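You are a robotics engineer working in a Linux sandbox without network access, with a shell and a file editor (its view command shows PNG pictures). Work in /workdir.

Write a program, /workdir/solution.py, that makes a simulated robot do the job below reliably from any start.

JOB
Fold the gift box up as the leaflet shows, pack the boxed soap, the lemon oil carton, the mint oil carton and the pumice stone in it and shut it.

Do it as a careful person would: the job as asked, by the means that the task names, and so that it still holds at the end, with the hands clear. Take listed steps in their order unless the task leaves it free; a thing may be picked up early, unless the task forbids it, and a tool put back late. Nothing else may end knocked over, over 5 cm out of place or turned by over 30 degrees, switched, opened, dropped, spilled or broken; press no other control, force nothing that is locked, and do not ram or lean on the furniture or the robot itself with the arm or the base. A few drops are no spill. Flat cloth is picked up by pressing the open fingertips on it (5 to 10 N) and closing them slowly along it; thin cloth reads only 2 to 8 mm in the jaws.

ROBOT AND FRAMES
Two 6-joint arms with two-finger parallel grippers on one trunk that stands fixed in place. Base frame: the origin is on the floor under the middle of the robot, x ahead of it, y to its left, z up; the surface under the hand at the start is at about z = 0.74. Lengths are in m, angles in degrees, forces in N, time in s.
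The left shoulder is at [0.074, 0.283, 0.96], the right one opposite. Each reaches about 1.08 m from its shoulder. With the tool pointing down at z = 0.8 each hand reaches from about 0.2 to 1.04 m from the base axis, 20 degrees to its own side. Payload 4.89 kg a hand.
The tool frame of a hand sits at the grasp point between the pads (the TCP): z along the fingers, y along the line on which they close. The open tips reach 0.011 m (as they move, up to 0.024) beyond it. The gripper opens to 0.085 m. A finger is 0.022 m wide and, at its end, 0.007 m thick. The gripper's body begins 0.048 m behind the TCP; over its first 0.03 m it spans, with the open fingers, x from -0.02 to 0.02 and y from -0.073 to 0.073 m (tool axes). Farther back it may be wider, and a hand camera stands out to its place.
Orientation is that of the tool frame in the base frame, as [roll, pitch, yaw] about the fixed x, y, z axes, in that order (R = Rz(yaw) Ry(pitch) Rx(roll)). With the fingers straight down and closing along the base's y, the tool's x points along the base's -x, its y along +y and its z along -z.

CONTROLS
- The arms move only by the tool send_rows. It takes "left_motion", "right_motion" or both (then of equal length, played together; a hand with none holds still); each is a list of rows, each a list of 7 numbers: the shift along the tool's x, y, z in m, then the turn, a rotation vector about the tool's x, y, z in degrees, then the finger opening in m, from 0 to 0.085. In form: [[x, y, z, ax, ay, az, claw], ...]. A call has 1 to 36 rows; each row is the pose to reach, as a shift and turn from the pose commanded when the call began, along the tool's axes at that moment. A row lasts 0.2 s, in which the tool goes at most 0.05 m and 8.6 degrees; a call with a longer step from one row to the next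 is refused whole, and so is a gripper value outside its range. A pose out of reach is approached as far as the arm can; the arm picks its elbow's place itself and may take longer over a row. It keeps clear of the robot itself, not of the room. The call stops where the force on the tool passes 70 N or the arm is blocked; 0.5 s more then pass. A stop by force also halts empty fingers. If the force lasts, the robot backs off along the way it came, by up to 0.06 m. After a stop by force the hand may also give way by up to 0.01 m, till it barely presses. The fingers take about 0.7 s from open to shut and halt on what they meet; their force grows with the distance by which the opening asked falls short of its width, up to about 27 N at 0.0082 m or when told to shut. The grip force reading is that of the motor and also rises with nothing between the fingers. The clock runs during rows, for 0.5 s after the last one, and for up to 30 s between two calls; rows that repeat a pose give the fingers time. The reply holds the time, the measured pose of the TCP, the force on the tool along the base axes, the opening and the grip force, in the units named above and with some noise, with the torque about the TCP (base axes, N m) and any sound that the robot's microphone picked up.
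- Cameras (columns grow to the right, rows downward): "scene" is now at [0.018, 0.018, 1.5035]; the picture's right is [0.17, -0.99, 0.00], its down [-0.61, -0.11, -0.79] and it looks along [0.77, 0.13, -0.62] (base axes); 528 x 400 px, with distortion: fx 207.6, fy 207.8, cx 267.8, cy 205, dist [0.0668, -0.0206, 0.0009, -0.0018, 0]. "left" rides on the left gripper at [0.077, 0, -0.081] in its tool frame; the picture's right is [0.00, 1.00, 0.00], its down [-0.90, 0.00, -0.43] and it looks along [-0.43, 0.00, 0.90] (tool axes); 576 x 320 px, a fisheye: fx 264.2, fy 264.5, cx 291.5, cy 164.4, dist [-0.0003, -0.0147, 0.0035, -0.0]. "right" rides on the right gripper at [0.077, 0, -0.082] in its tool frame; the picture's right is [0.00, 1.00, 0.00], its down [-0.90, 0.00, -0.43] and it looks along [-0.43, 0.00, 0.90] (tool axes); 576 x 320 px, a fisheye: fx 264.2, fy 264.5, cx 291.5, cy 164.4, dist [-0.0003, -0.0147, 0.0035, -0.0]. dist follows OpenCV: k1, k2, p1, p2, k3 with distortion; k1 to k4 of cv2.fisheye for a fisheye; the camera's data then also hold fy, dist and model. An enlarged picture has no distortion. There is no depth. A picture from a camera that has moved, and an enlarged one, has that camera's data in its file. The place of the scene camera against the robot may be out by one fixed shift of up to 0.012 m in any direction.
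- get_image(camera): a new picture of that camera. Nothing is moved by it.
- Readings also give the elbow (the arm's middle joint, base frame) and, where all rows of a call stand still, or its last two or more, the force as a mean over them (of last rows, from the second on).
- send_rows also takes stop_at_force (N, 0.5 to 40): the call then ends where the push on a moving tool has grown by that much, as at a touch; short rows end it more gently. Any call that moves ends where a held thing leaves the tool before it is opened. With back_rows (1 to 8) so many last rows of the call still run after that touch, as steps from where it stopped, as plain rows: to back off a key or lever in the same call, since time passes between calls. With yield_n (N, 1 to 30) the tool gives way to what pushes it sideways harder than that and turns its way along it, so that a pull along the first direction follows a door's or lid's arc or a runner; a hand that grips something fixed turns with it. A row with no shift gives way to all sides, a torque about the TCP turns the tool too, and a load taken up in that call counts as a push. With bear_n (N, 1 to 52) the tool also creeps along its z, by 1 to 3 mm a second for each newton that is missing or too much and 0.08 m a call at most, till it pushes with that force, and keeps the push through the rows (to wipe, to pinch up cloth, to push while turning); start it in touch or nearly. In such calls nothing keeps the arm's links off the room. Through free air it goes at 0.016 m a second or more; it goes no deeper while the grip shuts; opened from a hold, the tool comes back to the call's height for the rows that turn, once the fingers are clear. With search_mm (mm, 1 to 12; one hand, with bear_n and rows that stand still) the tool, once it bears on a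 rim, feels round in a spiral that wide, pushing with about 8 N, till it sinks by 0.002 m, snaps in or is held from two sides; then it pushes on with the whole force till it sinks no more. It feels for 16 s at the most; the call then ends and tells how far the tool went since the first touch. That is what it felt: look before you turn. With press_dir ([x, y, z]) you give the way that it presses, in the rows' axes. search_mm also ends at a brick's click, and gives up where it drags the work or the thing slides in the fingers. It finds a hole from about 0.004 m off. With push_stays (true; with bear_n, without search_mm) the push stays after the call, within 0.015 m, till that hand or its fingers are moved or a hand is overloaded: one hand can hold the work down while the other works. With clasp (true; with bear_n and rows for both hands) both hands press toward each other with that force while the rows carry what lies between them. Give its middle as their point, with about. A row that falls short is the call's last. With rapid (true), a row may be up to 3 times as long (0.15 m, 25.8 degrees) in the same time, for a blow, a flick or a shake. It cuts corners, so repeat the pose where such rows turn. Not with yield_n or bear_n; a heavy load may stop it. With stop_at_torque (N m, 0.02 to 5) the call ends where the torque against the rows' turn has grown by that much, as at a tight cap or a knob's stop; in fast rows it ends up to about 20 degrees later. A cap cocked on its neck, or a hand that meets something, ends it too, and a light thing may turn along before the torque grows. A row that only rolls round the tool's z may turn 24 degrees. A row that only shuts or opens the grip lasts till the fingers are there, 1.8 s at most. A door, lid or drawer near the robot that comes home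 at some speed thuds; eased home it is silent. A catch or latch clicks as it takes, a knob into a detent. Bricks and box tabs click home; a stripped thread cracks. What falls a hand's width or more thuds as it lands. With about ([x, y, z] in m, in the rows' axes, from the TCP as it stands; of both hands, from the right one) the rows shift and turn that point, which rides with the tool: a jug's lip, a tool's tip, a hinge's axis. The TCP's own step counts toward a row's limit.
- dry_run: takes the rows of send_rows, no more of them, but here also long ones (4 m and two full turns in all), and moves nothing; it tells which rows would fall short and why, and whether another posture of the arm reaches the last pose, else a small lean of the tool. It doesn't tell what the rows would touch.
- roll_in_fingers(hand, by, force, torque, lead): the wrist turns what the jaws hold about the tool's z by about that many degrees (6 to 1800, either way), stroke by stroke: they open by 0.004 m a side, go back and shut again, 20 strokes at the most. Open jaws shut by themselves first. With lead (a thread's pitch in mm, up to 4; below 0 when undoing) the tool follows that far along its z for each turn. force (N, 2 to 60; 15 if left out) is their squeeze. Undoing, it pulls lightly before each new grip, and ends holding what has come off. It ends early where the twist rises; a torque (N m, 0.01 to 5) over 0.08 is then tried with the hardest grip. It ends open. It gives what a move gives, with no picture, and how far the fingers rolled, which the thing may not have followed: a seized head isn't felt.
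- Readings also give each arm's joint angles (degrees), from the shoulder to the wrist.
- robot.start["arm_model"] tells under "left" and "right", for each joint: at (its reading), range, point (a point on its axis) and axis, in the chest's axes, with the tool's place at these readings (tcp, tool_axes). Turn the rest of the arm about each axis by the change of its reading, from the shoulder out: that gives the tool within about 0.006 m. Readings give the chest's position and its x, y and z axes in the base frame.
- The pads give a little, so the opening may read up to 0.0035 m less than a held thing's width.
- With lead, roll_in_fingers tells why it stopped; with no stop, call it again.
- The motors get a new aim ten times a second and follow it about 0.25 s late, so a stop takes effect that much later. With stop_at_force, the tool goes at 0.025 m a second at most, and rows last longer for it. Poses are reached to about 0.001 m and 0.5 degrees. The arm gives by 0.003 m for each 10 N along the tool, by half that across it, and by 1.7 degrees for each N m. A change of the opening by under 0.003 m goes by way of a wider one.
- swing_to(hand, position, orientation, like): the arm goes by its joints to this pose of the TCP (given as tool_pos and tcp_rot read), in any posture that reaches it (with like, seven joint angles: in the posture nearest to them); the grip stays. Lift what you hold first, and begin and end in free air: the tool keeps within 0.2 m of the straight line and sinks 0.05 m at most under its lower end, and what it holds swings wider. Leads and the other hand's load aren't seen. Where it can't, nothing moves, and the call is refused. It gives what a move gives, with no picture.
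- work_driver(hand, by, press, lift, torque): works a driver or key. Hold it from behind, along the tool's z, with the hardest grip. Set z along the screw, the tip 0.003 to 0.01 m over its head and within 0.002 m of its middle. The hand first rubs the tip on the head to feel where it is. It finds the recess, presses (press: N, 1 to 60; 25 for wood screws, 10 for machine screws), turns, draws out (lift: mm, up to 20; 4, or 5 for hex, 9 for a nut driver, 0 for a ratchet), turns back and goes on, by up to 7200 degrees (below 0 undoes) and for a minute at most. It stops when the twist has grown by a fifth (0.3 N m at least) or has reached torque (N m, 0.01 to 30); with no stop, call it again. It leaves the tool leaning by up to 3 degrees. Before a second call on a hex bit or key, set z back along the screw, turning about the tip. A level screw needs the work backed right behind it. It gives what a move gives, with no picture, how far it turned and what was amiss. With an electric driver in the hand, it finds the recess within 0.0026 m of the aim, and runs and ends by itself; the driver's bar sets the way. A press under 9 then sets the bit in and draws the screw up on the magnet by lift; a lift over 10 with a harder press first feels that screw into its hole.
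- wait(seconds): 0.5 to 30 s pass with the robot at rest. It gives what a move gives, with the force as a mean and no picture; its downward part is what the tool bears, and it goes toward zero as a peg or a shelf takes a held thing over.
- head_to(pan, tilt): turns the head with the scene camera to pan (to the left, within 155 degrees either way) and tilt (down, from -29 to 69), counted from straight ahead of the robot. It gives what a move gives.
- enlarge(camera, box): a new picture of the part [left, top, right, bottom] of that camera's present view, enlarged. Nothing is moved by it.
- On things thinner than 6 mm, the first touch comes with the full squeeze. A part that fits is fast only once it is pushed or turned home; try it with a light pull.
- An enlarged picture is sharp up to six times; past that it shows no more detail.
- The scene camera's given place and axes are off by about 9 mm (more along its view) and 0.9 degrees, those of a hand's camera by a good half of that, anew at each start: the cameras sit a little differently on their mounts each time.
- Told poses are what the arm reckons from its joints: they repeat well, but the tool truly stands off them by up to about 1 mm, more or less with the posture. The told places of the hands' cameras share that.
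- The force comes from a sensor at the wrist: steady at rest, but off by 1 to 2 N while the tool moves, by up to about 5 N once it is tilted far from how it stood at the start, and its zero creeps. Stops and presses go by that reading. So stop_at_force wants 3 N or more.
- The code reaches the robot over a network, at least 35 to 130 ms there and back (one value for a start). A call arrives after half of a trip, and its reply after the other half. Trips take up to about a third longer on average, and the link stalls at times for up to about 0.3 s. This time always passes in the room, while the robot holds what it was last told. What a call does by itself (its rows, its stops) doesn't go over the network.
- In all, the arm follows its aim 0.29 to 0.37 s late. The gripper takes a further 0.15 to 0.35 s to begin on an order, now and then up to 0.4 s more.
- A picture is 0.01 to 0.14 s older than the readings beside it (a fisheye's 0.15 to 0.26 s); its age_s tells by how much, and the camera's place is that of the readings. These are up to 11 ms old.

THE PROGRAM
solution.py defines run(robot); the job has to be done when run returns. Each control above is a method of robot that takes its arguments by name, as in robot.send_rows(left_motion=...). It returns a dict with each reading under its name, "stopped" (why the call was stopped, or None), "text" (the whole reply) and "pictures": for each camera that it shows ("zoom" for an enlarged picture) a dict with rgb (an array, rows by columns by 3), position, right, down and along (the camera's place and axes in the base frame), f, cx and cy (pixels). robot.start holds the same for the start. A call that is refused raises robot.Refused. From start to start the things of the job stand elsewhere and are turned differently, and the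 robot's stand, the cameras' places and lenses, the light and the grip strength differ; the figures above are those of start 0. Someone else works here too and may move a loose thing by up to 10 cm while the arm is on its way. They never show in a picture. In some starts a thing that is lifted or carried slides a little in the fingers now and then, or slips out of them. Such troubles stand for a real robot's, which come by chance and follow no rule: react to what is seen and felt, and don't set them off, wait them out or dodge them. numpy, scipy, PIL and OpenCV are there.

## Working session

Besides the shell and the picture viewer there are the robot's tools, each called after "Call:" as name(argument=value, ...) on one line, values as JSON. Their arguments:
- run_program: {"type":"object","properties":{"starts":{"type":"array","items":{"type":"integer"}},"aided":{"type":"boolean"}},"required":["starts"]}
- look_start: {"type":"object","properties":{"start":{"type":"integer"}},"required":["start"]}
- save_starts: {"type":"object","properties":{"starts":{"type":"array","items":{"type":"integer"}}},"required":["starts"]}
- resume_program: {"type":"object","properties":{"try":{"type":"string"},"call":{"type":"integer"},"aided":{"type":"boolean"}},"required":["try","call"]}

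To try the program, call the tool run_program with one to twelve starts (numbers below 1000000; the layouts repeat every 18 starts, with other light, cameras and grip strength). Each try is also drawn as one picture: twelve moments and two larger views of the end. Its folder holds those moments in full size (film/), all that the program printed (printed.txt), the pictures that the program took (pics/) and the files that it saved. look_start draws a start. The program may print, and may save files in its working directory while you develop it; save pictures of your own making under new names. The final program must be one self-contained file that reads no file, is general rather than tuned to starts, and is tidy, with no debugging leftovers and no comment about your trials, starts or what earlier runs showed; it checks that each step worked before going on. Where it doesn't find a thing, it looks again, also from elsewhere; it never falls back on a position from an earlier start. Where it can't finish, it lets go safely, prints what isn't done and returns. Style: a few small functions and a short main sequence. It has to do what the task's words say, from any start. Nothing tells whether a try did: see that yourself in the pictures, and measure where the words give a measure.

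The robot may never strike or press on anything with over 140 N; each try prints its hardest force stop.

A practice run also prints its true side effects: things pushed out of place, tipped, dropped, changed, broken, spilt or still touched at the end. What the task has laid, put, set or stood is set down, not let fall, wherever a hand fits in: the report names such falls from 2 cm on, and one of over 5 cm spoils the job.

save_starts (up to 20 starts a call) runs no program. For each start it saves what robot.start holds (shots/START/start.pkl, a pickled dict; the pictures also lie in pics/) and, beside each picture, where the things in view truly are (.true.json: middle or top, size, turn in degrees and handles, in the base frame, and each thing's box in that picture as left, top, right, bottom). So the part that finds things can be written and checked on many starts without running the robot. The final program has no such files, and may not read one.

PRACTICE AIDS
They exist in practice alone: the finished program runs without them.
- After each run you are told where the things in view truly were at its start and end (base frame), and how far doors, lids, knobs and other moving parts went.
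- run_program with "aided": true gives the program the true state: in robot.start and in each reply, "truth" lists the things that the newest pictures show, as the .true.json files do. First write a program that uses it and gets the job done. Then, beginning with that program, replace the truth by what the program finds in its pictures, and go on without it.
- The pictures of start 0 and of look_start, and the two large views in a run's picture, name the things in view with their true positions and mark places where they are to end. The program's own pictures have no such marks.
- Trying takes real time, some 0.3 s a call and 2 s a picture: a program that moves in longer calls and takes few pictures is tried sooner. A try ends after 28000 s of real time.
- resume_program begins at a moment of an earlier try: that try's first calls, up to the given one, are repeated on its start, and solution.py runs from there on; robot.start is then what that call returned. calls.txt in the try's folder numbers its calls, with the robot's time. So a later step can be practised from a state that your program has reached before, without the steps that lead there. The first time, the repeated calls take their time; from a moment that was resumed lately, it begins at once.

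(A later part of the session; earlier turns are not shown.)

```bash
cd /workdir; cat src/c_*; cat src/d_*
```

```text
# ---------------------------------------------------------------- planning

# One step of the job.  `leads` and `helpers` list the ways the two hands can do it, each as a
# stack of key poses; `support` are the points of the box that have to rest on the table.
Step = namedtuple("Step", "name action check result leads helpers support hands")
Choice = namedtuple("Choice", "margin hand lead helper")
NO_CHOICE = Choice(-np.inf, None, None, None)
AMPLE = 30.0


def other(hand):
    return HANDS[1 - HANDS.index(hand)]


def nearer(point):
    return min(HANDS, key=lambda hand: np.linalg.norm(point - SHOULDER[hand]))


def both_ways(keys):
    """A path as it is and with the fingers swapped."""
    return [stack(keys), stack([flipped(at) for at in keys])]


def gaps(balls, points):
    """How far each ball is from the nearest of the points in a tree."""
    return points.query(balls, distance_upper_bound=160)[0] - BALL_RADII[:balls.shape[-2]]


def gap_between(balls, others):
    """The least gap from one hand's balls, in all their poses, to each set of the other's."""
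    first, second = balls.reshape(-1, 3), others.reshape(-1, 3)
    apart = np.sqrt(np.maximum(np.sum(second ** 2, 1)[:, None] + np.sum(first ** 2, 1) - 2 * second @ first.T, 0))
    apart = (apart - np.resize(BALL_RADII, len(first))).min(1) - np.resize(BALL_RADII, len(second))
    return apart.reshape(len(others), -1).min(1)


def holds(spots, shapes):
    """Poses in which a hand can press on one of the spots, clear of the card in all these shapes."""
    poses = [edge_pose(spot, down(toward, lean), 0, (FINGER_HALF, 0, 0))
             for lean in (28, 14, 42) for spot in spots for toward in range(0, 360, 30)]
    poses = stack([way for at in poses for way in (at, flipped(at))])
    card = np.vstack([card_points(shape) for shape in shapes])
    clear = gaps(posture("left", poses).balls[:, :14], cKDTree(card[card[:, 2] > spots[0][2] + 5])).min(1) > 2
    return pick(poses, (clear, None))


def difference(start, end):
    """From one place of the box to another, turning the short way."""
    change = np.array(end - start, float)
    change[..., 2] = wrap(change[..., 2])
    return change


def effort(start, end):
    return np.linalg.norm(difference(start, end) / [100, 100, 30], axis=-1)


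class Room:
    """The table's near edge and what stands on the table."""

    def __init__(self, normal, offset, obstacles):
        self.normal, self.offset = np.array([*normal, 0.0]), offset
        self.obstacles, self.tall = cKDTree(obstacles), obstacles[obstacles[:, 2] > 50]
        self.ground = cKDTree(obstacles[obstacles[:, 2] == 0, :2])

    def depth(self, points):
        """How far points lie behind the table's edge."""
        return points @ self.normal - self.offset

    def freedom(self, hand, poses, obstacles=None):
        """For paths of key poses: the least margin to the arm's limits and the room, and the balls."""
        slack, roll, balls = posture(hand, poses)
        margin = np.minimum(slack - 12, 2 * (171 - abs(roll))).min(-1)
        margin[np.ptp(roll, axis=-1) > 150] = -np.inf
        margin[(balls[..., 4:, 2] - BALL_RADII[4:]).min((-1, -2)) < 2] = -np.inf
        open_ways = margin > 0
        if open_ways.any():
            apart = gaps(balls[open_ways], self.obstacles if obstacles is None else obstacles)
            margin[open_ways] = np.minimum(margin[open_ways], apart.min((-1, -2)))
        return np.minimum(margin, AMPLE), balls

    def choose(self, step, box):
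        """The hands and the variants that do a step with most to spare."""
        best, footing = NO_CHOICE, self.depth(box(step.support)).min() + 20
        for hand in step.hands if footing > 0 else ():
            margins, balls = self.freedom(hand, carried(box, step.leads))
            margins = np.minimum(margins, footing)
            if margins.max() <= max(best.margin, 0):
                continue
            if step.helpers is None:
                best = Choice(margins.max(), hand, margins.argmax(), None)
                continue
            spare, helper_balls = self.freedom(other(hand), carried(box, step.helpers))
            for lead in np.flatnonzero(margins > 0):
                ways = np.flatnonzero(spare > max(best.margin, 0))
                if margins[lead] > best.margin and len(ways):
                    apart = gap_between(balls[lead], helper_balls[ways])
                    total = np.minimum(np.minimum(spare[ways], apart), margins[lead])
                    if total.max() > best.margin:
                        best = Choice(total.max(), hand, lead, ways[total.argmax()])
        return best

    def places(self, outline):
        """Places and turns for the box, all over the free near part of the table."""
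        along = np.cross(Z, self.normal)
        spots = [self.normal * (self.offset + depth) + along * shift
                 for depth in range(80, 260, 20) for shift in range(-500, 501, 25)]
        places = np.array([(*spot[:2], yaw) for spot in spots for yaw in range(-180, 180, 15)
                           if all(np.hypot(*(spot - SHOULDER[hand])[:2]) < 1120 for hand in HANDS)])
        return places[self.elbow_room(places, outline) > 15]

    def elbow_room(self, places, outline):
        """For each place of the box, the gap from its outline to the things on the table."""
        places = np.atleast_2d(places)
        c, s = cos(places[:, 2:]), sin(places[:, 2:])
        x, y = outline[:, 0], outline[:, 1]
        points = np.stack([places[:, :1] + c * x - s * y, places[:, 1:2] + s * x + c * y], axis=-1)
        return self.ground.query(points, distance_upper_bound=80)[0].min(1)

    def margins(self, steps, place, needed):
        """The margins of as many steps in a row as can be done at a place."""
        margins = (self.choose(step, on_table(*place)).margin for step in steps)
        return list(itertools.takewhile(lambda margin: margin >= needed, margins))

    def work_place(self, steps, outline, now):
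        """The place where most steps in a row can be done, and their margins there."""
        places = self.places(outline)
        best = (0, -np.inf, None, [])
        for place in places[np.argsort(effort(now, places))]:
            needed = best[1] + effort(now, place)
            if not best[0] or self.margins(steps[best[0]:][:1], place, 10) or (
                    needed < AMPLE and self.margins(steps[best[0] - 1:][:1], place, needed)):
                margins = self.margins(steps, place, 10)
                score = (len(margins), min(margins, default=-np.inf) - effort(now, place))
                if score > best[:2]:
                    best = (*score, place, margins)
        if not best[0]:
            raise Trouble("there is no place within reach for it")
        return best[2:]

    def can_slide(self, outline, stops, wanted):
        """Whether the box keeps this far from the things on a way from stop to stop, or gets there briskly."""
        way = np.vstack([np.linspace(start, start + difference(start, end), int(10 * effort(start, end)) + 2)
                         for start, end in zip(stops, stops[1:])])
        room = self.elbow_room(way, outline)
        needed = np.minimum(*(room[end] - 2 + 25 * effort(way[end], way) for end in (0, -1)))
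        return (room >= np.minimum(needed, wanted)).all()

    def slide_toward(self, outline, now, goal):
        """The end of the first leg of a way along which the box can slide to the goal."""
        places = self.places(outline)
        places = places[effort(now, places) > 0.3]
        places = places[np.argsort(effort(now, places) + effort(places, goal))]
        for wanted, count in ((32, 150), (20, 300), (10, len(places))):
            for via in [goal, *places[:count]]:
                if self.can_slide(outline, (now, via, goal), wanted):
                    return via
        raise Trouble("there is no room to slide the box")


# ---------------------------------------------------------------- moving the arms

NOTCH = 3.4


def between(start, end, part):
    twist = Rotation.from_matrix(start.axes.T @ end.axes).as_rotvec()
    return Pose(start.tip + part * (end.tip - start.tip), start.axes @ Rotation.from_rotvec(part * twist).as_matrix(),
                start.width + part * (end.width - start.width))


def tcp(at):
    return at.tip - at.axes[:, 2] * tip_length(at.width)


def rows_needed(start, end, stride):
    shift = max(np.linalg.norm(end.tip - start.tip), np.linalg.norm(tcp(end) - tcp(start)))
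    twist = np.degrees(Rotation.from_matrix(start.axes.T @ end.axes).magnitude())
    return max(1, int(np.ceil(max(shift / stride, twist / min(8, 2 * stride)) - 1e-6)))


def row(start, end):
    """One row for the robot.  The opening goes in notches, since the gripper makes a detour for a finer step."""
    twist = Rotation.from_matrix(start.axes.T @ end.axes).as_rotvec(degrees=True)
    shift = (tcp(end) - tcp(start)) @ start.axes / 1000
    return [float(value) for value in (*shift, *twist, np.clip(round(end.width / NOTCH) * NOTCH, 0, 85) / 1000)]


class Arms:
    """Sends paths to the robot and keeps track of the poses it has been told."""

    def __init__(self, robot):
        self.robot, self.reply, self.heard = robot, robot.start, ""
        self.things = cKDTree([(0, 0, -TABLE)])
        self.told = {hand: pose(Z, None, min(85, self.width(hand))) for hand in HANDS}
        self.told = {hand: self.measured(hand) for hand in HANDS}

    def width(self, hand):
        return 1000 * self.reply[f"{hand}_width"]

    def holds(self, hand):
        return self.width(hand) > self.told[hand].width + NOTCH * 0.6

    def force(self, hand):
        return np.array(self.reply.get(f"{hand}_mean force") or self.reply[f"{hand}_ft_force"])

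    def measured(self, hand):
        axes = Rotation.from_euler("xyz", self.reply[f"{hand}_tcp_rot"], degrees=True).as_matrix()
        width = self.told[hand].width
        return pose(1000 * np.array(self.reply[f"{hand}_tool_pos"]) - Z * TABLE + axes[:, 2] * tip_length(width),
                    axes, width)

    def lag(self, hand):
        return np.linalg.norm(self.measured(hand).tip - self.told[hand].tip)

    def wait(self, seconds):
        self.reply = self.robot.wait(seconds=seconds)

    def move(self, paths, stride, carrying=False, **options):
        """Plays equally long paths, at most `stride` mm a row.  Tells whether a touch ended them."""
        rows, last = {hand: [] for hand in paths}, dict(self.told)
        for ends in zip(*paths.values()):
            count = max(rows_needed(last[hand], end, stride) for hand, end in zip(paths, ends))
            for hand, end in zip(paths, ends):
                rows[hand] += [between(last[hand], end, part / count) for part in range(1, count + 1)]
                last[hand] = end
        while all(rows.values()):
            sent = {hand: rest[:36] for hand, rest in rows.items()}
            self.reply = self.robot.send_rows(**options, **{
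                f"{hand}_motion": [row(self.told[hand], at) for at in part] for hand, part in sent.items()})
            self.heard += str(self.reply.get("heard") or "")
            self.told.update({hand: part[-1] for hand, part in sent.items()})
            stopped = self.reply["stopped"]
            if stopped:
                return self.after_stop(stopped, rows, stride, carrying, options)
            if "out of reach" in self.reply["text"] and max(map(self.lag, paths)) > 8:
                self.told = {hand: self.measured(hand) for hand in HANDS}
                raise Trouble("a pose was out of reach")
            rows = {hand: rest[36:] for hand, rest in rows.items()}
        return False

    def after_stop(self, stopped, rows, stride, carrying, options):
        """Card that slides off the fingers also stops a call; then the rest of it is played."""
        done = re.search(r"row (\d+)", stopped)
        done = int(done.group(1)) if done else 1
        for hand, rest in rows.items():
            self.told[hand] = rest[min(done, len(rest)) - 1]
        self.told = {hand: self.measured(hand) for hand in HANDS}
        if "as was asked" in stopped:
            return True
        if carrying or "left the tool" not in stopped:
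            raise Trouble(stopped)
        return self.move({hand: rest[min(done, len(rest) - 1):] for hand, rest in rows.items()}, stride, **options)

    def press(self, hand, direction, newtons, path, stride=20, **options):
        """Pushes with a set force all along a path."""
        self.move({hand: path}, stride, bear_n=newtons,
                  press_dir=[float(value) for value in direction @ self.told[hand].axes], **options)
        self.told[hand] = self.measured(hand)

    def settle(self, hand):
        """In free air, where a hand follows its orders, takes out what pressing has added to them."""
        self.told[hand] = between(self.told[hand], self.measured(hand), 0.9 if self.lag(hand) > 1.5 else 0.3)

    def balls(self, hand):
        return posture(hand, self.told[hand]).balls

    def travel(self, hand, end, carrying=False):
        """Draws a hand back from among the things, then goes round them and the other arm."""
        start = withdrawn(hand, self.told[hand]) if self.told[hand].tip[2] < 60 else self.told[hand]
        path = free_way(hand, start, end, self.things, self.balls(other(hand)), 35 if carrying else 18)
        self.move({hand: [between(self.told[hand], start, 0.3), start] + path}, 24 if carrying else 45, carrying)
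        self.settle(hand)


class Hand:
    """One arm, commanded in some frame.  In the odd ways of a step its fingers are swapped."""

    def __init__(self, arms, name, frame, way=0):
        self.arms, self.name, self.frame, self.way, self.flip = arms, name, frame, way, way % 2

    def within(self, frame):
        return Hand(self.arms, self.name, self.frame(frame), self.way)

    def world(self, path):
        return [self.frame(flipped(at) if self.flip else at) for at in path]

    def local(self, at):
        return self.frame.inverse()(flipped(at) if self.flip else at)

    def where(self):
        return self.local(self.arms.measured(self.name))

    def force(self):
        return self.arms.force(self.name) @ self.frame.axes

    def go(self, path, stride, **options):
        return self.arms.move({self.name: self.world(path)}, stride, **options)

    def fly(self, path, stride=20, **options):
        """A move that ends in free air."""
        self.go(path, stride, **options)
        self.arms.settle(self.name)

    def travel(self, at, **options):
        self.arms.travel(self.name, *self.world([at]), **options)

    def hover(self, at):
        """Travels to where a straight way leads down to a pose."""
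        self.arms.travel(self.name, withdrawn(self.name, *self.world([at])))

    def touch(self, at, stride, newtons=3):
        """Goes toward a pose and tells whether something stopped it."""
        return self.go([at], stride, stop_at_force=newtons)

    def press(self, direction, newtons, seconds, **options):
        still = [self.arms.told[self.name]] * round(5 * seconds)
        self.arms.press(self.name, self.frame.axes @ direction, newtons, still, **options)

    def grip(self, width):
        """Sets the opening, with the TCP kept still, and returns what it then reads."""
        at = self.arms.told[self.name]
        at = pose(tcp(at) + at.axes[:, 2] * tip_length(width), at.axes, width)
        self.arms.move({self.name: [at] * 5}, 20)
        return self.arms.width(self.name)


def sweep(hand, stops):
    """Poses from stop to stop, with the last joint turning evenly and so within its range."""
    path = []
    for start, end in zip(stops, stops[1:]):
        rolls = posture(hand, stack([start, end])).roll
        tilt = np.degrees(np.linalg.norm(end.axes[:, 2] - start.axes[:, 2]))
        count = int(max(np.linalg.norm(end.tip - start.tip) / 36, (np.ptp(rolls) + tilt) / 7)) + 1
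        for part in np.arange(1, count + 1) / count:
            def mix(first, second):
                return first + part * (second - first)
            path.append(rolled_to(hand, mix(start.tip, end.tip), unit(mix(start.axes[:, 2], end.axes[:, 2])),
                                  mix(*rolls), mix(start.width, end.width)))
    return path


def free_way(hand, start, end, things, other_balls, wanted):
    """A path through the air that keeps clear of the things, the table and the other arm."""
    def clearance(poses):
        slack, _, balls = posture(hand, poses)
        return np.min([slack + 5, gaps(balls, things).min(1), gap_between(other_balls, balls),
                       (balls[..., 2] - BALL_RADII).min(1)], axis=0)

    at_ends = clearance(stack([start, end]))
    random, tried = np.random.default_rng(0), []
    for attempt in range(200):
        stops = [start, end]
        if attempt:
            homeward = unit((SHOULDER[hand] - end.tip) * [1, 1, 0])
            spread = min(20 + 3 * attempt, 130)
            detours = [random.normal(0, spread, 3) * [1, 1, 0.5] + (Z + homeward / 2) * spread for _ in stops]
            stops[1:1] = [at._replace(tip=at.tip + detour) for at, detour in zip(stops, detours)]
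        path = sweep(hand, stops)
        poses = stack(path)
        from_ends = np.linalg.norm(poses.tip[:, None] - [start.tip, end.tip], axis=-1)
        needed = np.minimum(wanted, (at_ends - 3 + 0.15 * from_ends).min(1))
        tried.append(((clearance(poses) - needed).min(), path))
        if tried[-1][0] >= 0:
            break
    spare, path = max(tried, key=lambda option: option[0])
    if spare < -10:
        raise Trouble(f"there is no free way for the {hand} hand")
    return path
```

```bash
cd /workdir; cat src/e_*; cat src/f_*
```

```text
# ---------------------------------------------------------------- folding

def pin(job, hand, at, newtons):
    """Presses the box to the table until this hand is moved again."""
    hand.hover(raised(at, 6))
    job.confirm()
    if hand.touch(raised(at, 6), 8, 5):
        raise Trouble("the hand met something on its way down")
    hand.press(-Z, newtons, 1, push_stays=True)


def lift_edge(job, hand, length):
    """Feels for the table and a flat panel's free edge, and lifts the edge.  Returns where it was."""
    start = corner_at(length + 8, 0, 1, yaw=SKEW)
    hand.travel(raised(start, 75))
    hand.fly([raised(start, 7)])
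    if hand.touch(raised(start, -3), 3):
        level = hand.where().tip[2] + 1
    else:
        overhang = -job.room.depth(hand.frame([(length, -30, 0), (length, 30, 0)])).max()
        level = -1.5 if overhang > 18 else 0.7
    hand.go([raised(start, level)], 5)
    if not hand.touch(corner_at(length - 8, level, 1, yaw=SKEW), 1.5):
        raise Trouble("the edge of a panel was not felt")
    edge = length + 8 + hand.where().tip[0] - start.tip[0]
    hand.go(lift_path(length, edge, level), 20)
    hand.go(carry_path(length, edge, level), 20)
    return edge


def crease(name, length, top, newtons, seconds, job, hand, _):
    """Bends a panel up to the angle `top`; pressing it there for a while makes the crease keep."""
    hand, shift = hand.within(panel_frame(name)), 0.0
    first = 62 if length < 60 else 44
    if job.shape[name] < 25:
        shift = lift_edge(job, hand, length) - length
    else:
        first = min(first, job.shape[name] - 10)
        behind = corner_at(length + 15, 12, -1, lean=25)
        hand.travel(raised(behind, 65))
        hand.fly([behind])
    hand.go([push_pose(length, angle, shift) for angle in (*np.arange(first, top, 8), top)], 12)
    if newtons:
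        hand.press(np.array([-sin(top), 0, cos(top)]), newtons, seconds)
    leave = [push_pose(length, angle, shift) for angle in (135, 120, 105, 90, 75, 60) if angle <= top]
    hand.fly(leave + [raised(push_pose(length + 12, 55), 45)])


def fold_ear(s, t, job, hand, _):
    approach, push, bend, leave = ear_paths(s, t)
    hand.travel(approach[0])
    hand.fly(approach[1:])
    hand.go(push, 6)
    hand.go(bend, 5)
    job.arms.wait(4)
    hand.fly(leave, 10)


def pinch_walls(hand):
    """Squeezes the inner wall to the front wall, lifting so that its tabs clear the floor."""
    for y, z in [(-63, 11), (-64.5, 14), (-66, 17), (-67, 20), (-68, 23)] * 3:
        hand.go([pose((0, y, z), down(0))] * 4, 4)
        if hand.arms.width(hand.name) < 11:
            hand.go([pose((0, -68, 7), down(0))] * 4, 4)
            return True
    return False


def roll_in(job, hand, _):
    """Rolls the inner wall over the ears and presses its tabs home."""
    approach, rise, over, lower = roll_paths()
    if job.shape["rim"] > 20:
        approach, rise, over = uncurl_paths()
    hand.travel(approach[0])
    hand.fly(approach[1:])
    hand.go(rise, 8)
    hand.go(over, 4)
    hand.go([at for at in lower for _ in range(2)], 4)
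    if not pinch_walls(hand):
        hand.grip(30)
        hand.fly(uncurl_paths()[2][::-1] + uncurl_paths()[1][::-1], 8)
        raise Trouble("the inner wall stuck")
    hand.grip(30)
    over_rim = pose((0, -68, 52), down(0))
    hand.fly([opened(raised(over_rim, 15), 30)] + [raised(over_rim, 15)] * 4 + [over_rim])
    hand.press(-Z, 20, 3)
    hand.fly([raised(over_rim, 50)])


def swing(name, grips, top, seconds, end, job, hand, _):
    """Pinches the card, swings it about a crease to the angle `top`, holds it there and eases it back to `end`."""
    grip = partial(grips[hand.way // 2], job.shape["back"])
    start = 0 if name == "back" else job.shape[name]
    hand.travel(backed(opened(grip(start), 30), 60))
    if name == "back":
        job.confirm()
    hand.fly([opened(grip(start), 30)], 12)
    if hand.grip(0) < 0.8:
        hand.grip(30)
        raise Trouble("the fingers missed the card")
    hand.go([grip(angle) for angle in (*np.arange(start + 5, top, 5), top)], 20)
    job.arms.wait(seconds)
    hand.go([grip(angle) for angle in (*np.arange(top - 5, end, -5), end)], 20)
    hand.grip(24)
    hand.fly([backed(opened(grip(end), 24), 60)])


def shut(job, back_hand, front_hand):
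    """One hand folds the lid over while the other stops the box and then tucks the flap in."""
    approach, over = lid_paths()
    stop = front_push((0, -74, 38), 35)
    aside = front_push((0, -100, 38), 35)
    front_hand.travel(raised(aside, 55))
    back_hand.travel(approach[0])
    job.confirm()
    front_hand.fly([aside, stop])
    back_hand.fly(approach[1:])
    back_hand.go(over, 8)
    front_hand.fly([aside, pose((0, -120, 125), down(-90, 18))])
    back_hand, front_hand = (hand.within(on_table(0, -7, 0)) for hand in (back_hand, front_hand))
    back_hand.go([lid_straddle(62, 70)], 2)
    front_hand.fly([flap_push(60, 35, 29, 20)])
    front_hand.go([flap_push(*at) for at in ((60, 45, 29), (60, 60, 27), (60, 75, 25), (61, 90, 23), (62, 108, 21))], 3)
    for lid, radius, width in ((66, 21, 67), (71, 21, 64), (76, 20, 61), (80, 16, 61)):
        job.arms.move({front_hand.name: front_hand.world([flap_push(lid, 108, radius)] * 2),
                       back_hand.name: back_hand.world([lid_straddle(lid + 1, width)] * 2)}, 3)
    back_hand.go([lid_straddle(84, 61)], 3)
    front_hand.fly([pose((0, -100, 70), down(-90, 18))])
    back_hand.go([lid_straddle(lid, 61) for lid in (86, 90)], 3)
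    job.arms.wait(2)
    back_hand.fly([pose((0, 80, 120), lid_straddle(90, 61).axes, 70)], 10)


def press_lid(job, hand, _):
    """Presses the lid's front edge down till it is level with the front wall."""
    at = LID_PRESSES[hand.way // 2]
    hand.travel(raised(at, 60))
    hand.touch(raised(at, 1), 5, 6)
    hand.press(-Z, 10, 4)
    hand.fly([raised(at, 60)], 10)


# ---------------------------------------------------------------- packing

def grips(name):
    """The ways to hold one of the goods, in its frame: across it or by its ends, upright or leaning."""
    length, width, height = GOODS[name].size
    return [pose((0, 0, min(height - 13, 13)), down(yaw + spin, lean, yaw), across)
            for yaw, across in ((0, width), (180, width), (90, length), (270, length))
            for lean in (0, 15, 30) for spin in (0, 180)]


def slot_frames(name):
    return [Frame((*GOODS[name].slot, CARD), turn(Z, yaw)) for yaw in (0, 180)]


def picks(job, name, hand):
    """The grips in which a hand can take one of the goods, each with its margin."""
    others = cKDTree(np.vstack([job.room.tall, job.box(card_points(job.shape)), job.goods_points(but=name)]))
    paths = carried(job.goods[name], stack([stack([at, raised(at, 70)]) for at in grips(name)]))
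    margins = job.room.freedom(hand, paths, others)[0]
    return [(margin, at) for margin, at in zip(margins, grips(name)) if margin > 0]


def plan_carry(job, name, hand):
    """The grip, its opening on the way down and the way round in the slot that leave most to spare."""
    options = []
    for (spare, grip), slot in itertools.product(picks(job, name, hand), slot_frames(name)):
        path = stack([job.box(slot(raised(grip, height))) for height in (0, 70)])
        margin = min(spare, job.room.freedom(hand, stack([path]))[0][0])
        if margin > 0:
            crosswise = grip.width == GOODS[name].size[1]
            ajar = opened(grip, min(85, grip.width + np.clip(8 + 1.5 * spare, 10, 26)))
            options.append((min(margin, 20) + 20 * crosswise - 10 * grip.axes[2, 2], grip, ajar, slot))
    if not options:
        raise Trouble(f"the {name} cannot be reached")
    return max(options, key=lambda option: option[0])[1:]


def take(job, name, arm):
    """Grips one of the goods, looking at it again from close by.  Returns the grip and the slot."""
    for _ in range(4):
        grip, ajar, slot = plan_carry(job, name, arm)
        expected = job.goods[name]
        job.arms.travel(arm, expected(raised(ajar, 70)))
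        seen = job.find_good(name, job.eyes.view(arm), 150)
        if not seen:
            job.stand_back(arm)
            job.search_goods([name])
        if effort(place_of(expected), place_of(job.goods[name])) < 0.3:
            break
    else:
        raise Trouble(f"the {name} is not where it was seen")
    hand = Hand(job.arms, arm, job.goods[name])
    if not seen:
        hand.travel(raised(ajar, 70))
    hand.fly([raised(ajar, 65), raised(ajar, 36)])
    if hand.touch(ajar, 6, 6):
        raise Trouble(f"the fingers met something beside the {name}")
    if abs(hand.grip(grip.width - 12) - grip.width) > 6:
        hand.grip(ajar.width)
        raise Trouble(f"the {name} was not gripped squarely")
    return grip, slot


def set_down(hand, holding):
    """Lowers what is held till it stands.  Lets go and tells so only if that is at the expected height."""
    hand.fly([raised(holding, 60)], carrying=True)
    hand.touch(raised(holding, -6), 6, 5)
    standing = hand.where().tip[2] < holding.tip[2] + 19
    if standing:
        hand.grip(hand.arms.width(hand.name) + 8)
    hand.fly([raised(hand.where(), 80)], 12)
    return standing


def pack(name, job, hand, _):
    """Carries one of the goods to its slot and sets it down by touch; failing that, puts it back."""
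    grip, slot = take(job, name, hand.name)
    hand = Hand(job.arms, hand.name, job.goods[name])
    holding = hand.local(job.arms.told[hand.name])
    try:
        hand.fly([raised(holding, 60)], 15, carrying=True)
        hand.frame = job.box(slot)
        hand.travel(raised(holding, 66), carrying=True)
        job.confirm()
        if job.arms.width(hand.name) < grip.width - 6:
            raise Trouble(f"the {name} slipped out of the fingers")
        if not set_down(hand, holding):
            raise Trouble(f"the {name} does not go down into its place")
        job.goods[name] = hand.frame
    except Trouble:
        job.arms.wait(1)
        if job.arms.holds(hand.name):
            hand.frame = job.goods[name]
            hand.travel(raised(holding, 66), carrying=True)
            set_down(hand, holding)
        raise


# ---------------------------------------------------------------- sliding the box

def handles(shape):
    """Poses that pinch a side wall, or, while both lie flat, press on one with open fingers."""
    standing = [s for side, s in SIDES.items() if shape[f"{side} side"] > 60]
    if not standing:
        return [pose((112 * s, 0, CARD + 11 * sin(lean)), down(toward + spin, lean, toward), 82)
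                for lean in (0, 15, 30) for s in SIDES.values() for toward in (0, 180) for spin in (0, 180)]
    poses = [pose((92.5 * s, 0, 33 - lean / 8), down(toward + spin, lean, toward), 0)
             for lean in (0, 15, 30, 45) for s in standing for toward in (90, 270) for spin in (0, 180)]
    clear = gaps(posture("left", stack(poses)).balls[:, 4:14], cKDTree(card_points(shape))).min(1) > 2
    return list(itertools.compress(poses, clear))


def plan_slide(job, goal):
    """The hand and the handle that take the box farthest toward the goal, and its frames on the way."""
    now, ways = place_of(job.box), handles(job.shape)
    change = difference(now, goal)
    if ways[0].width:
        change /= max(1, np.hypot(*change[:2]) / 120, abs(change[2]) / 45)
    for part in (1, 0.7, 0.45, 0.25):
        count = int(part * max(np.hypot(*change[:2]) / 10, abs(change[2]) / 3)) + 2
        frames = [on_table(*now + share * change) for share in np.linspace(0, part, count)]
        paths = stack([stack([frame(at) for frame in frames]) for at in ways])
        supported = job.room.depth(paths.tip).min(1) > (50 if ways[0].width else -20)
        margin, hand, way = max((margin * supported[way], hand, -way) for hand in HANDS
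                                for way, margin in enumerate(job.room.freedom(hand, paths)[0].clip(0)))
        if margin > 4:
            return hand, ways[-way], frames
    raise Trouble("no hand can slide the box there")


def slide(job, goal):
    name, handle, frames = plan_slide(job, goal)
    hand = Hand(job.arms, name, job.box)
    if handle.width:
        pin(job, hand, handle, 10)
        path = [frame(hand.where()) for frame in frames]
        job.arms.press(name, -Z, 10, path, 5)
    else:
        hand.hover(opened(handle, 24))
        job.confirm()
        hand.fly([opened(handle, 24)], 12)
        hand.grip(0)
        job.arms.move({name: [frame(handle) for frame in frames]}, 12)
        hand.grip(24)
    job.box = frames[-1]
    job.stand_back(name)


# ---------------------------------------------------------------- the steps of the job

FLOOR_SPOTS = [(x, y, CARD) for x in (0, -35, 35) for y in (0, 32, -25)]
FLOOR_SUPPORT = np.array([(x, y, 0) for x in (-80, 80) for y in (-66, 66)], float)
BACK_SUPPORT = np.vstack([FLOOR_SUPPORT, [(-80, 120, 0), (80, 120, 0)]])


def stands(name, least, job):
    return job.shape[name] >= least


def is_locked(job):
    return job.arms.heard.count("click") >= 2


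def is_shut(least, job):
    """Whether the lid is down, with neither the flap nor a wing left outside."""
    tucked = all(view.excess(job.box, job.shape) < 600 for view in job.views)
    return tucked and job.shape["back"] + job.shape["lid"] > least


def is_packed(name, job):
    """Whether one of the goods has been set down in its slot and shows inside the box's walls."""
    if np.linalg.norm(job.box.inverse()(job.goods[name].origin)[:2] - GOODS[name].slot) > 15:
        return False
    for view in job.views:
        rgb, clear, points = view.plan_view(job.box.origin + Z * (CARD + GOODS[name].size[2]), 130, 1.5)
        inside = (abs(job.box.inverse()(points)[..., :2]) < [84, 60]).all(-1)
        if np.sum(is_good(rgb, name) & clear & inside) > 150:
            return True
    return False


def list_steps(job):
    """The steps, in the leaflet's order."""
    steps, shape = [], dict(FLAT)

    def add(name, action, check, result, leads, passing=None, helpers=None, hands=HANDS):
        if passing:
            helpers = holds(FLOOR_SPOTS, [shape, {**shape, **passing}, {**shape, **result}])
        shape.update(result)
        steps.append(Step(name, action, check, result, stack(leads), helpers,
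                          BACK_SUPPORT if list(result) == ["back"] else FLOOR_SUPPORT, hands))

    def add_crease(name, length, top, push, rest, least):
        start = corner_at(length + 8, 0, 1, yaw=SKEW)
        keys = [raised(start, 75), start, push_pose(length, 60), push_pose(length, top)]
        add(f"fold the {name}", partial(crease, name, length, top, *push), partial(stands, name, least), {name: rest},
            both_ways([panel_frame(name)(at) for at in keys]), {name: top})

    def add_swing(name, grips, top, seconds, end, rest, least, pinned=True):
        paths = [[grip(shape["back"], angle) for angle in np.linspace(0, top, 5)] for grip in grips]
        add(f"fold the {name}", partial(swing, name, grips, top, seconds, end), partial(stands, name, least),
            {name: rest}, [way for path in paths for way in both_ways([backed(opened(path[0], 30), 60), *path])],
            pinned and {name: top})

    for side in HANDS:
        add_crease(f"{side} side", 43.3, 143, (11, 13), 86, 78)
    for (s, side), (t, end) in itertools.product(((1, "right"), (-1, "left")), ((-1, "front"), (1, "back"))):
        approach, push, bend, _ = ear_paths(s, t)
        name = f"{side} {end} ear"
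        add(f"fold the {name}", partial(fold_ear, s, t), partial(stands, name, 65), {name: 86},
            both_ways([*approach, push[-1], bend[3], bend[-1]]), {name: 150})
    add_crease("front", 92, 92, (0, 0), 45, 30)
    approach, rise, over, lower = roll_paths()
    add("roll the inner wall in", roll_in, is_locked,
        {"front": 89, "rim": 86, "inner": 93, "left side": 89, "right side": 89},
        both_ways([approach[0], rise[-1], over[-1], lower[2], lower[-1]]), {"front": 90, "rim": 80})
    add_swing("back", [partial(wall_grip, s, lean) for lean in (45, 30, 60) for s in (-1, 1)], 90, 4, 0, 39, 28, None)
    for side, s in SIDES.items():
        name = f"{side} wing"
        add_swing(name, [partial(edge_grip, name, s * slant) for slant in (30, 45)], 140, 6, 85, 82, 70)
    add_swing("flap", [partial(edge_grip, "flap", slant) for slant in (0, 30, -30, 45, -45)], 95, 2, 55, 50, 35)
    for name in GOODS:
        hand = nearer(job.goods[name].origin)
        leads = [stack([slot(raised(grip, height)) for height in (0, 70)])
                 for grip in [at for _, at in picks(job, name, hand)] or grips(name) for slot in slot_frames(name)]
        add(f"pack the {name}", partial(pack, name), partial(is_packed, name), {}, leads, hands=[hand])
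    approach, over = lid_paths()
    closed = {"back": 88, "lid": 92, "flap": 86}
    add("shut the box", shut, partial(is_shut, 166), closed,
        both_ways([*approach, over[2], over[5], lid_straddle(90, 61)]),
        helpers=stack(both_ways([front_push((0, -74, 38), 35), flap_push(60, 35, 29, 20), flap_push(80, 108, 16)])))
    add("press the lid home", press_lid, partial(is_shut, 176.5), closed,
        [way for at in LID_PRESSES for way in both_ways([raised(at, 60), at])])
    return steps
```

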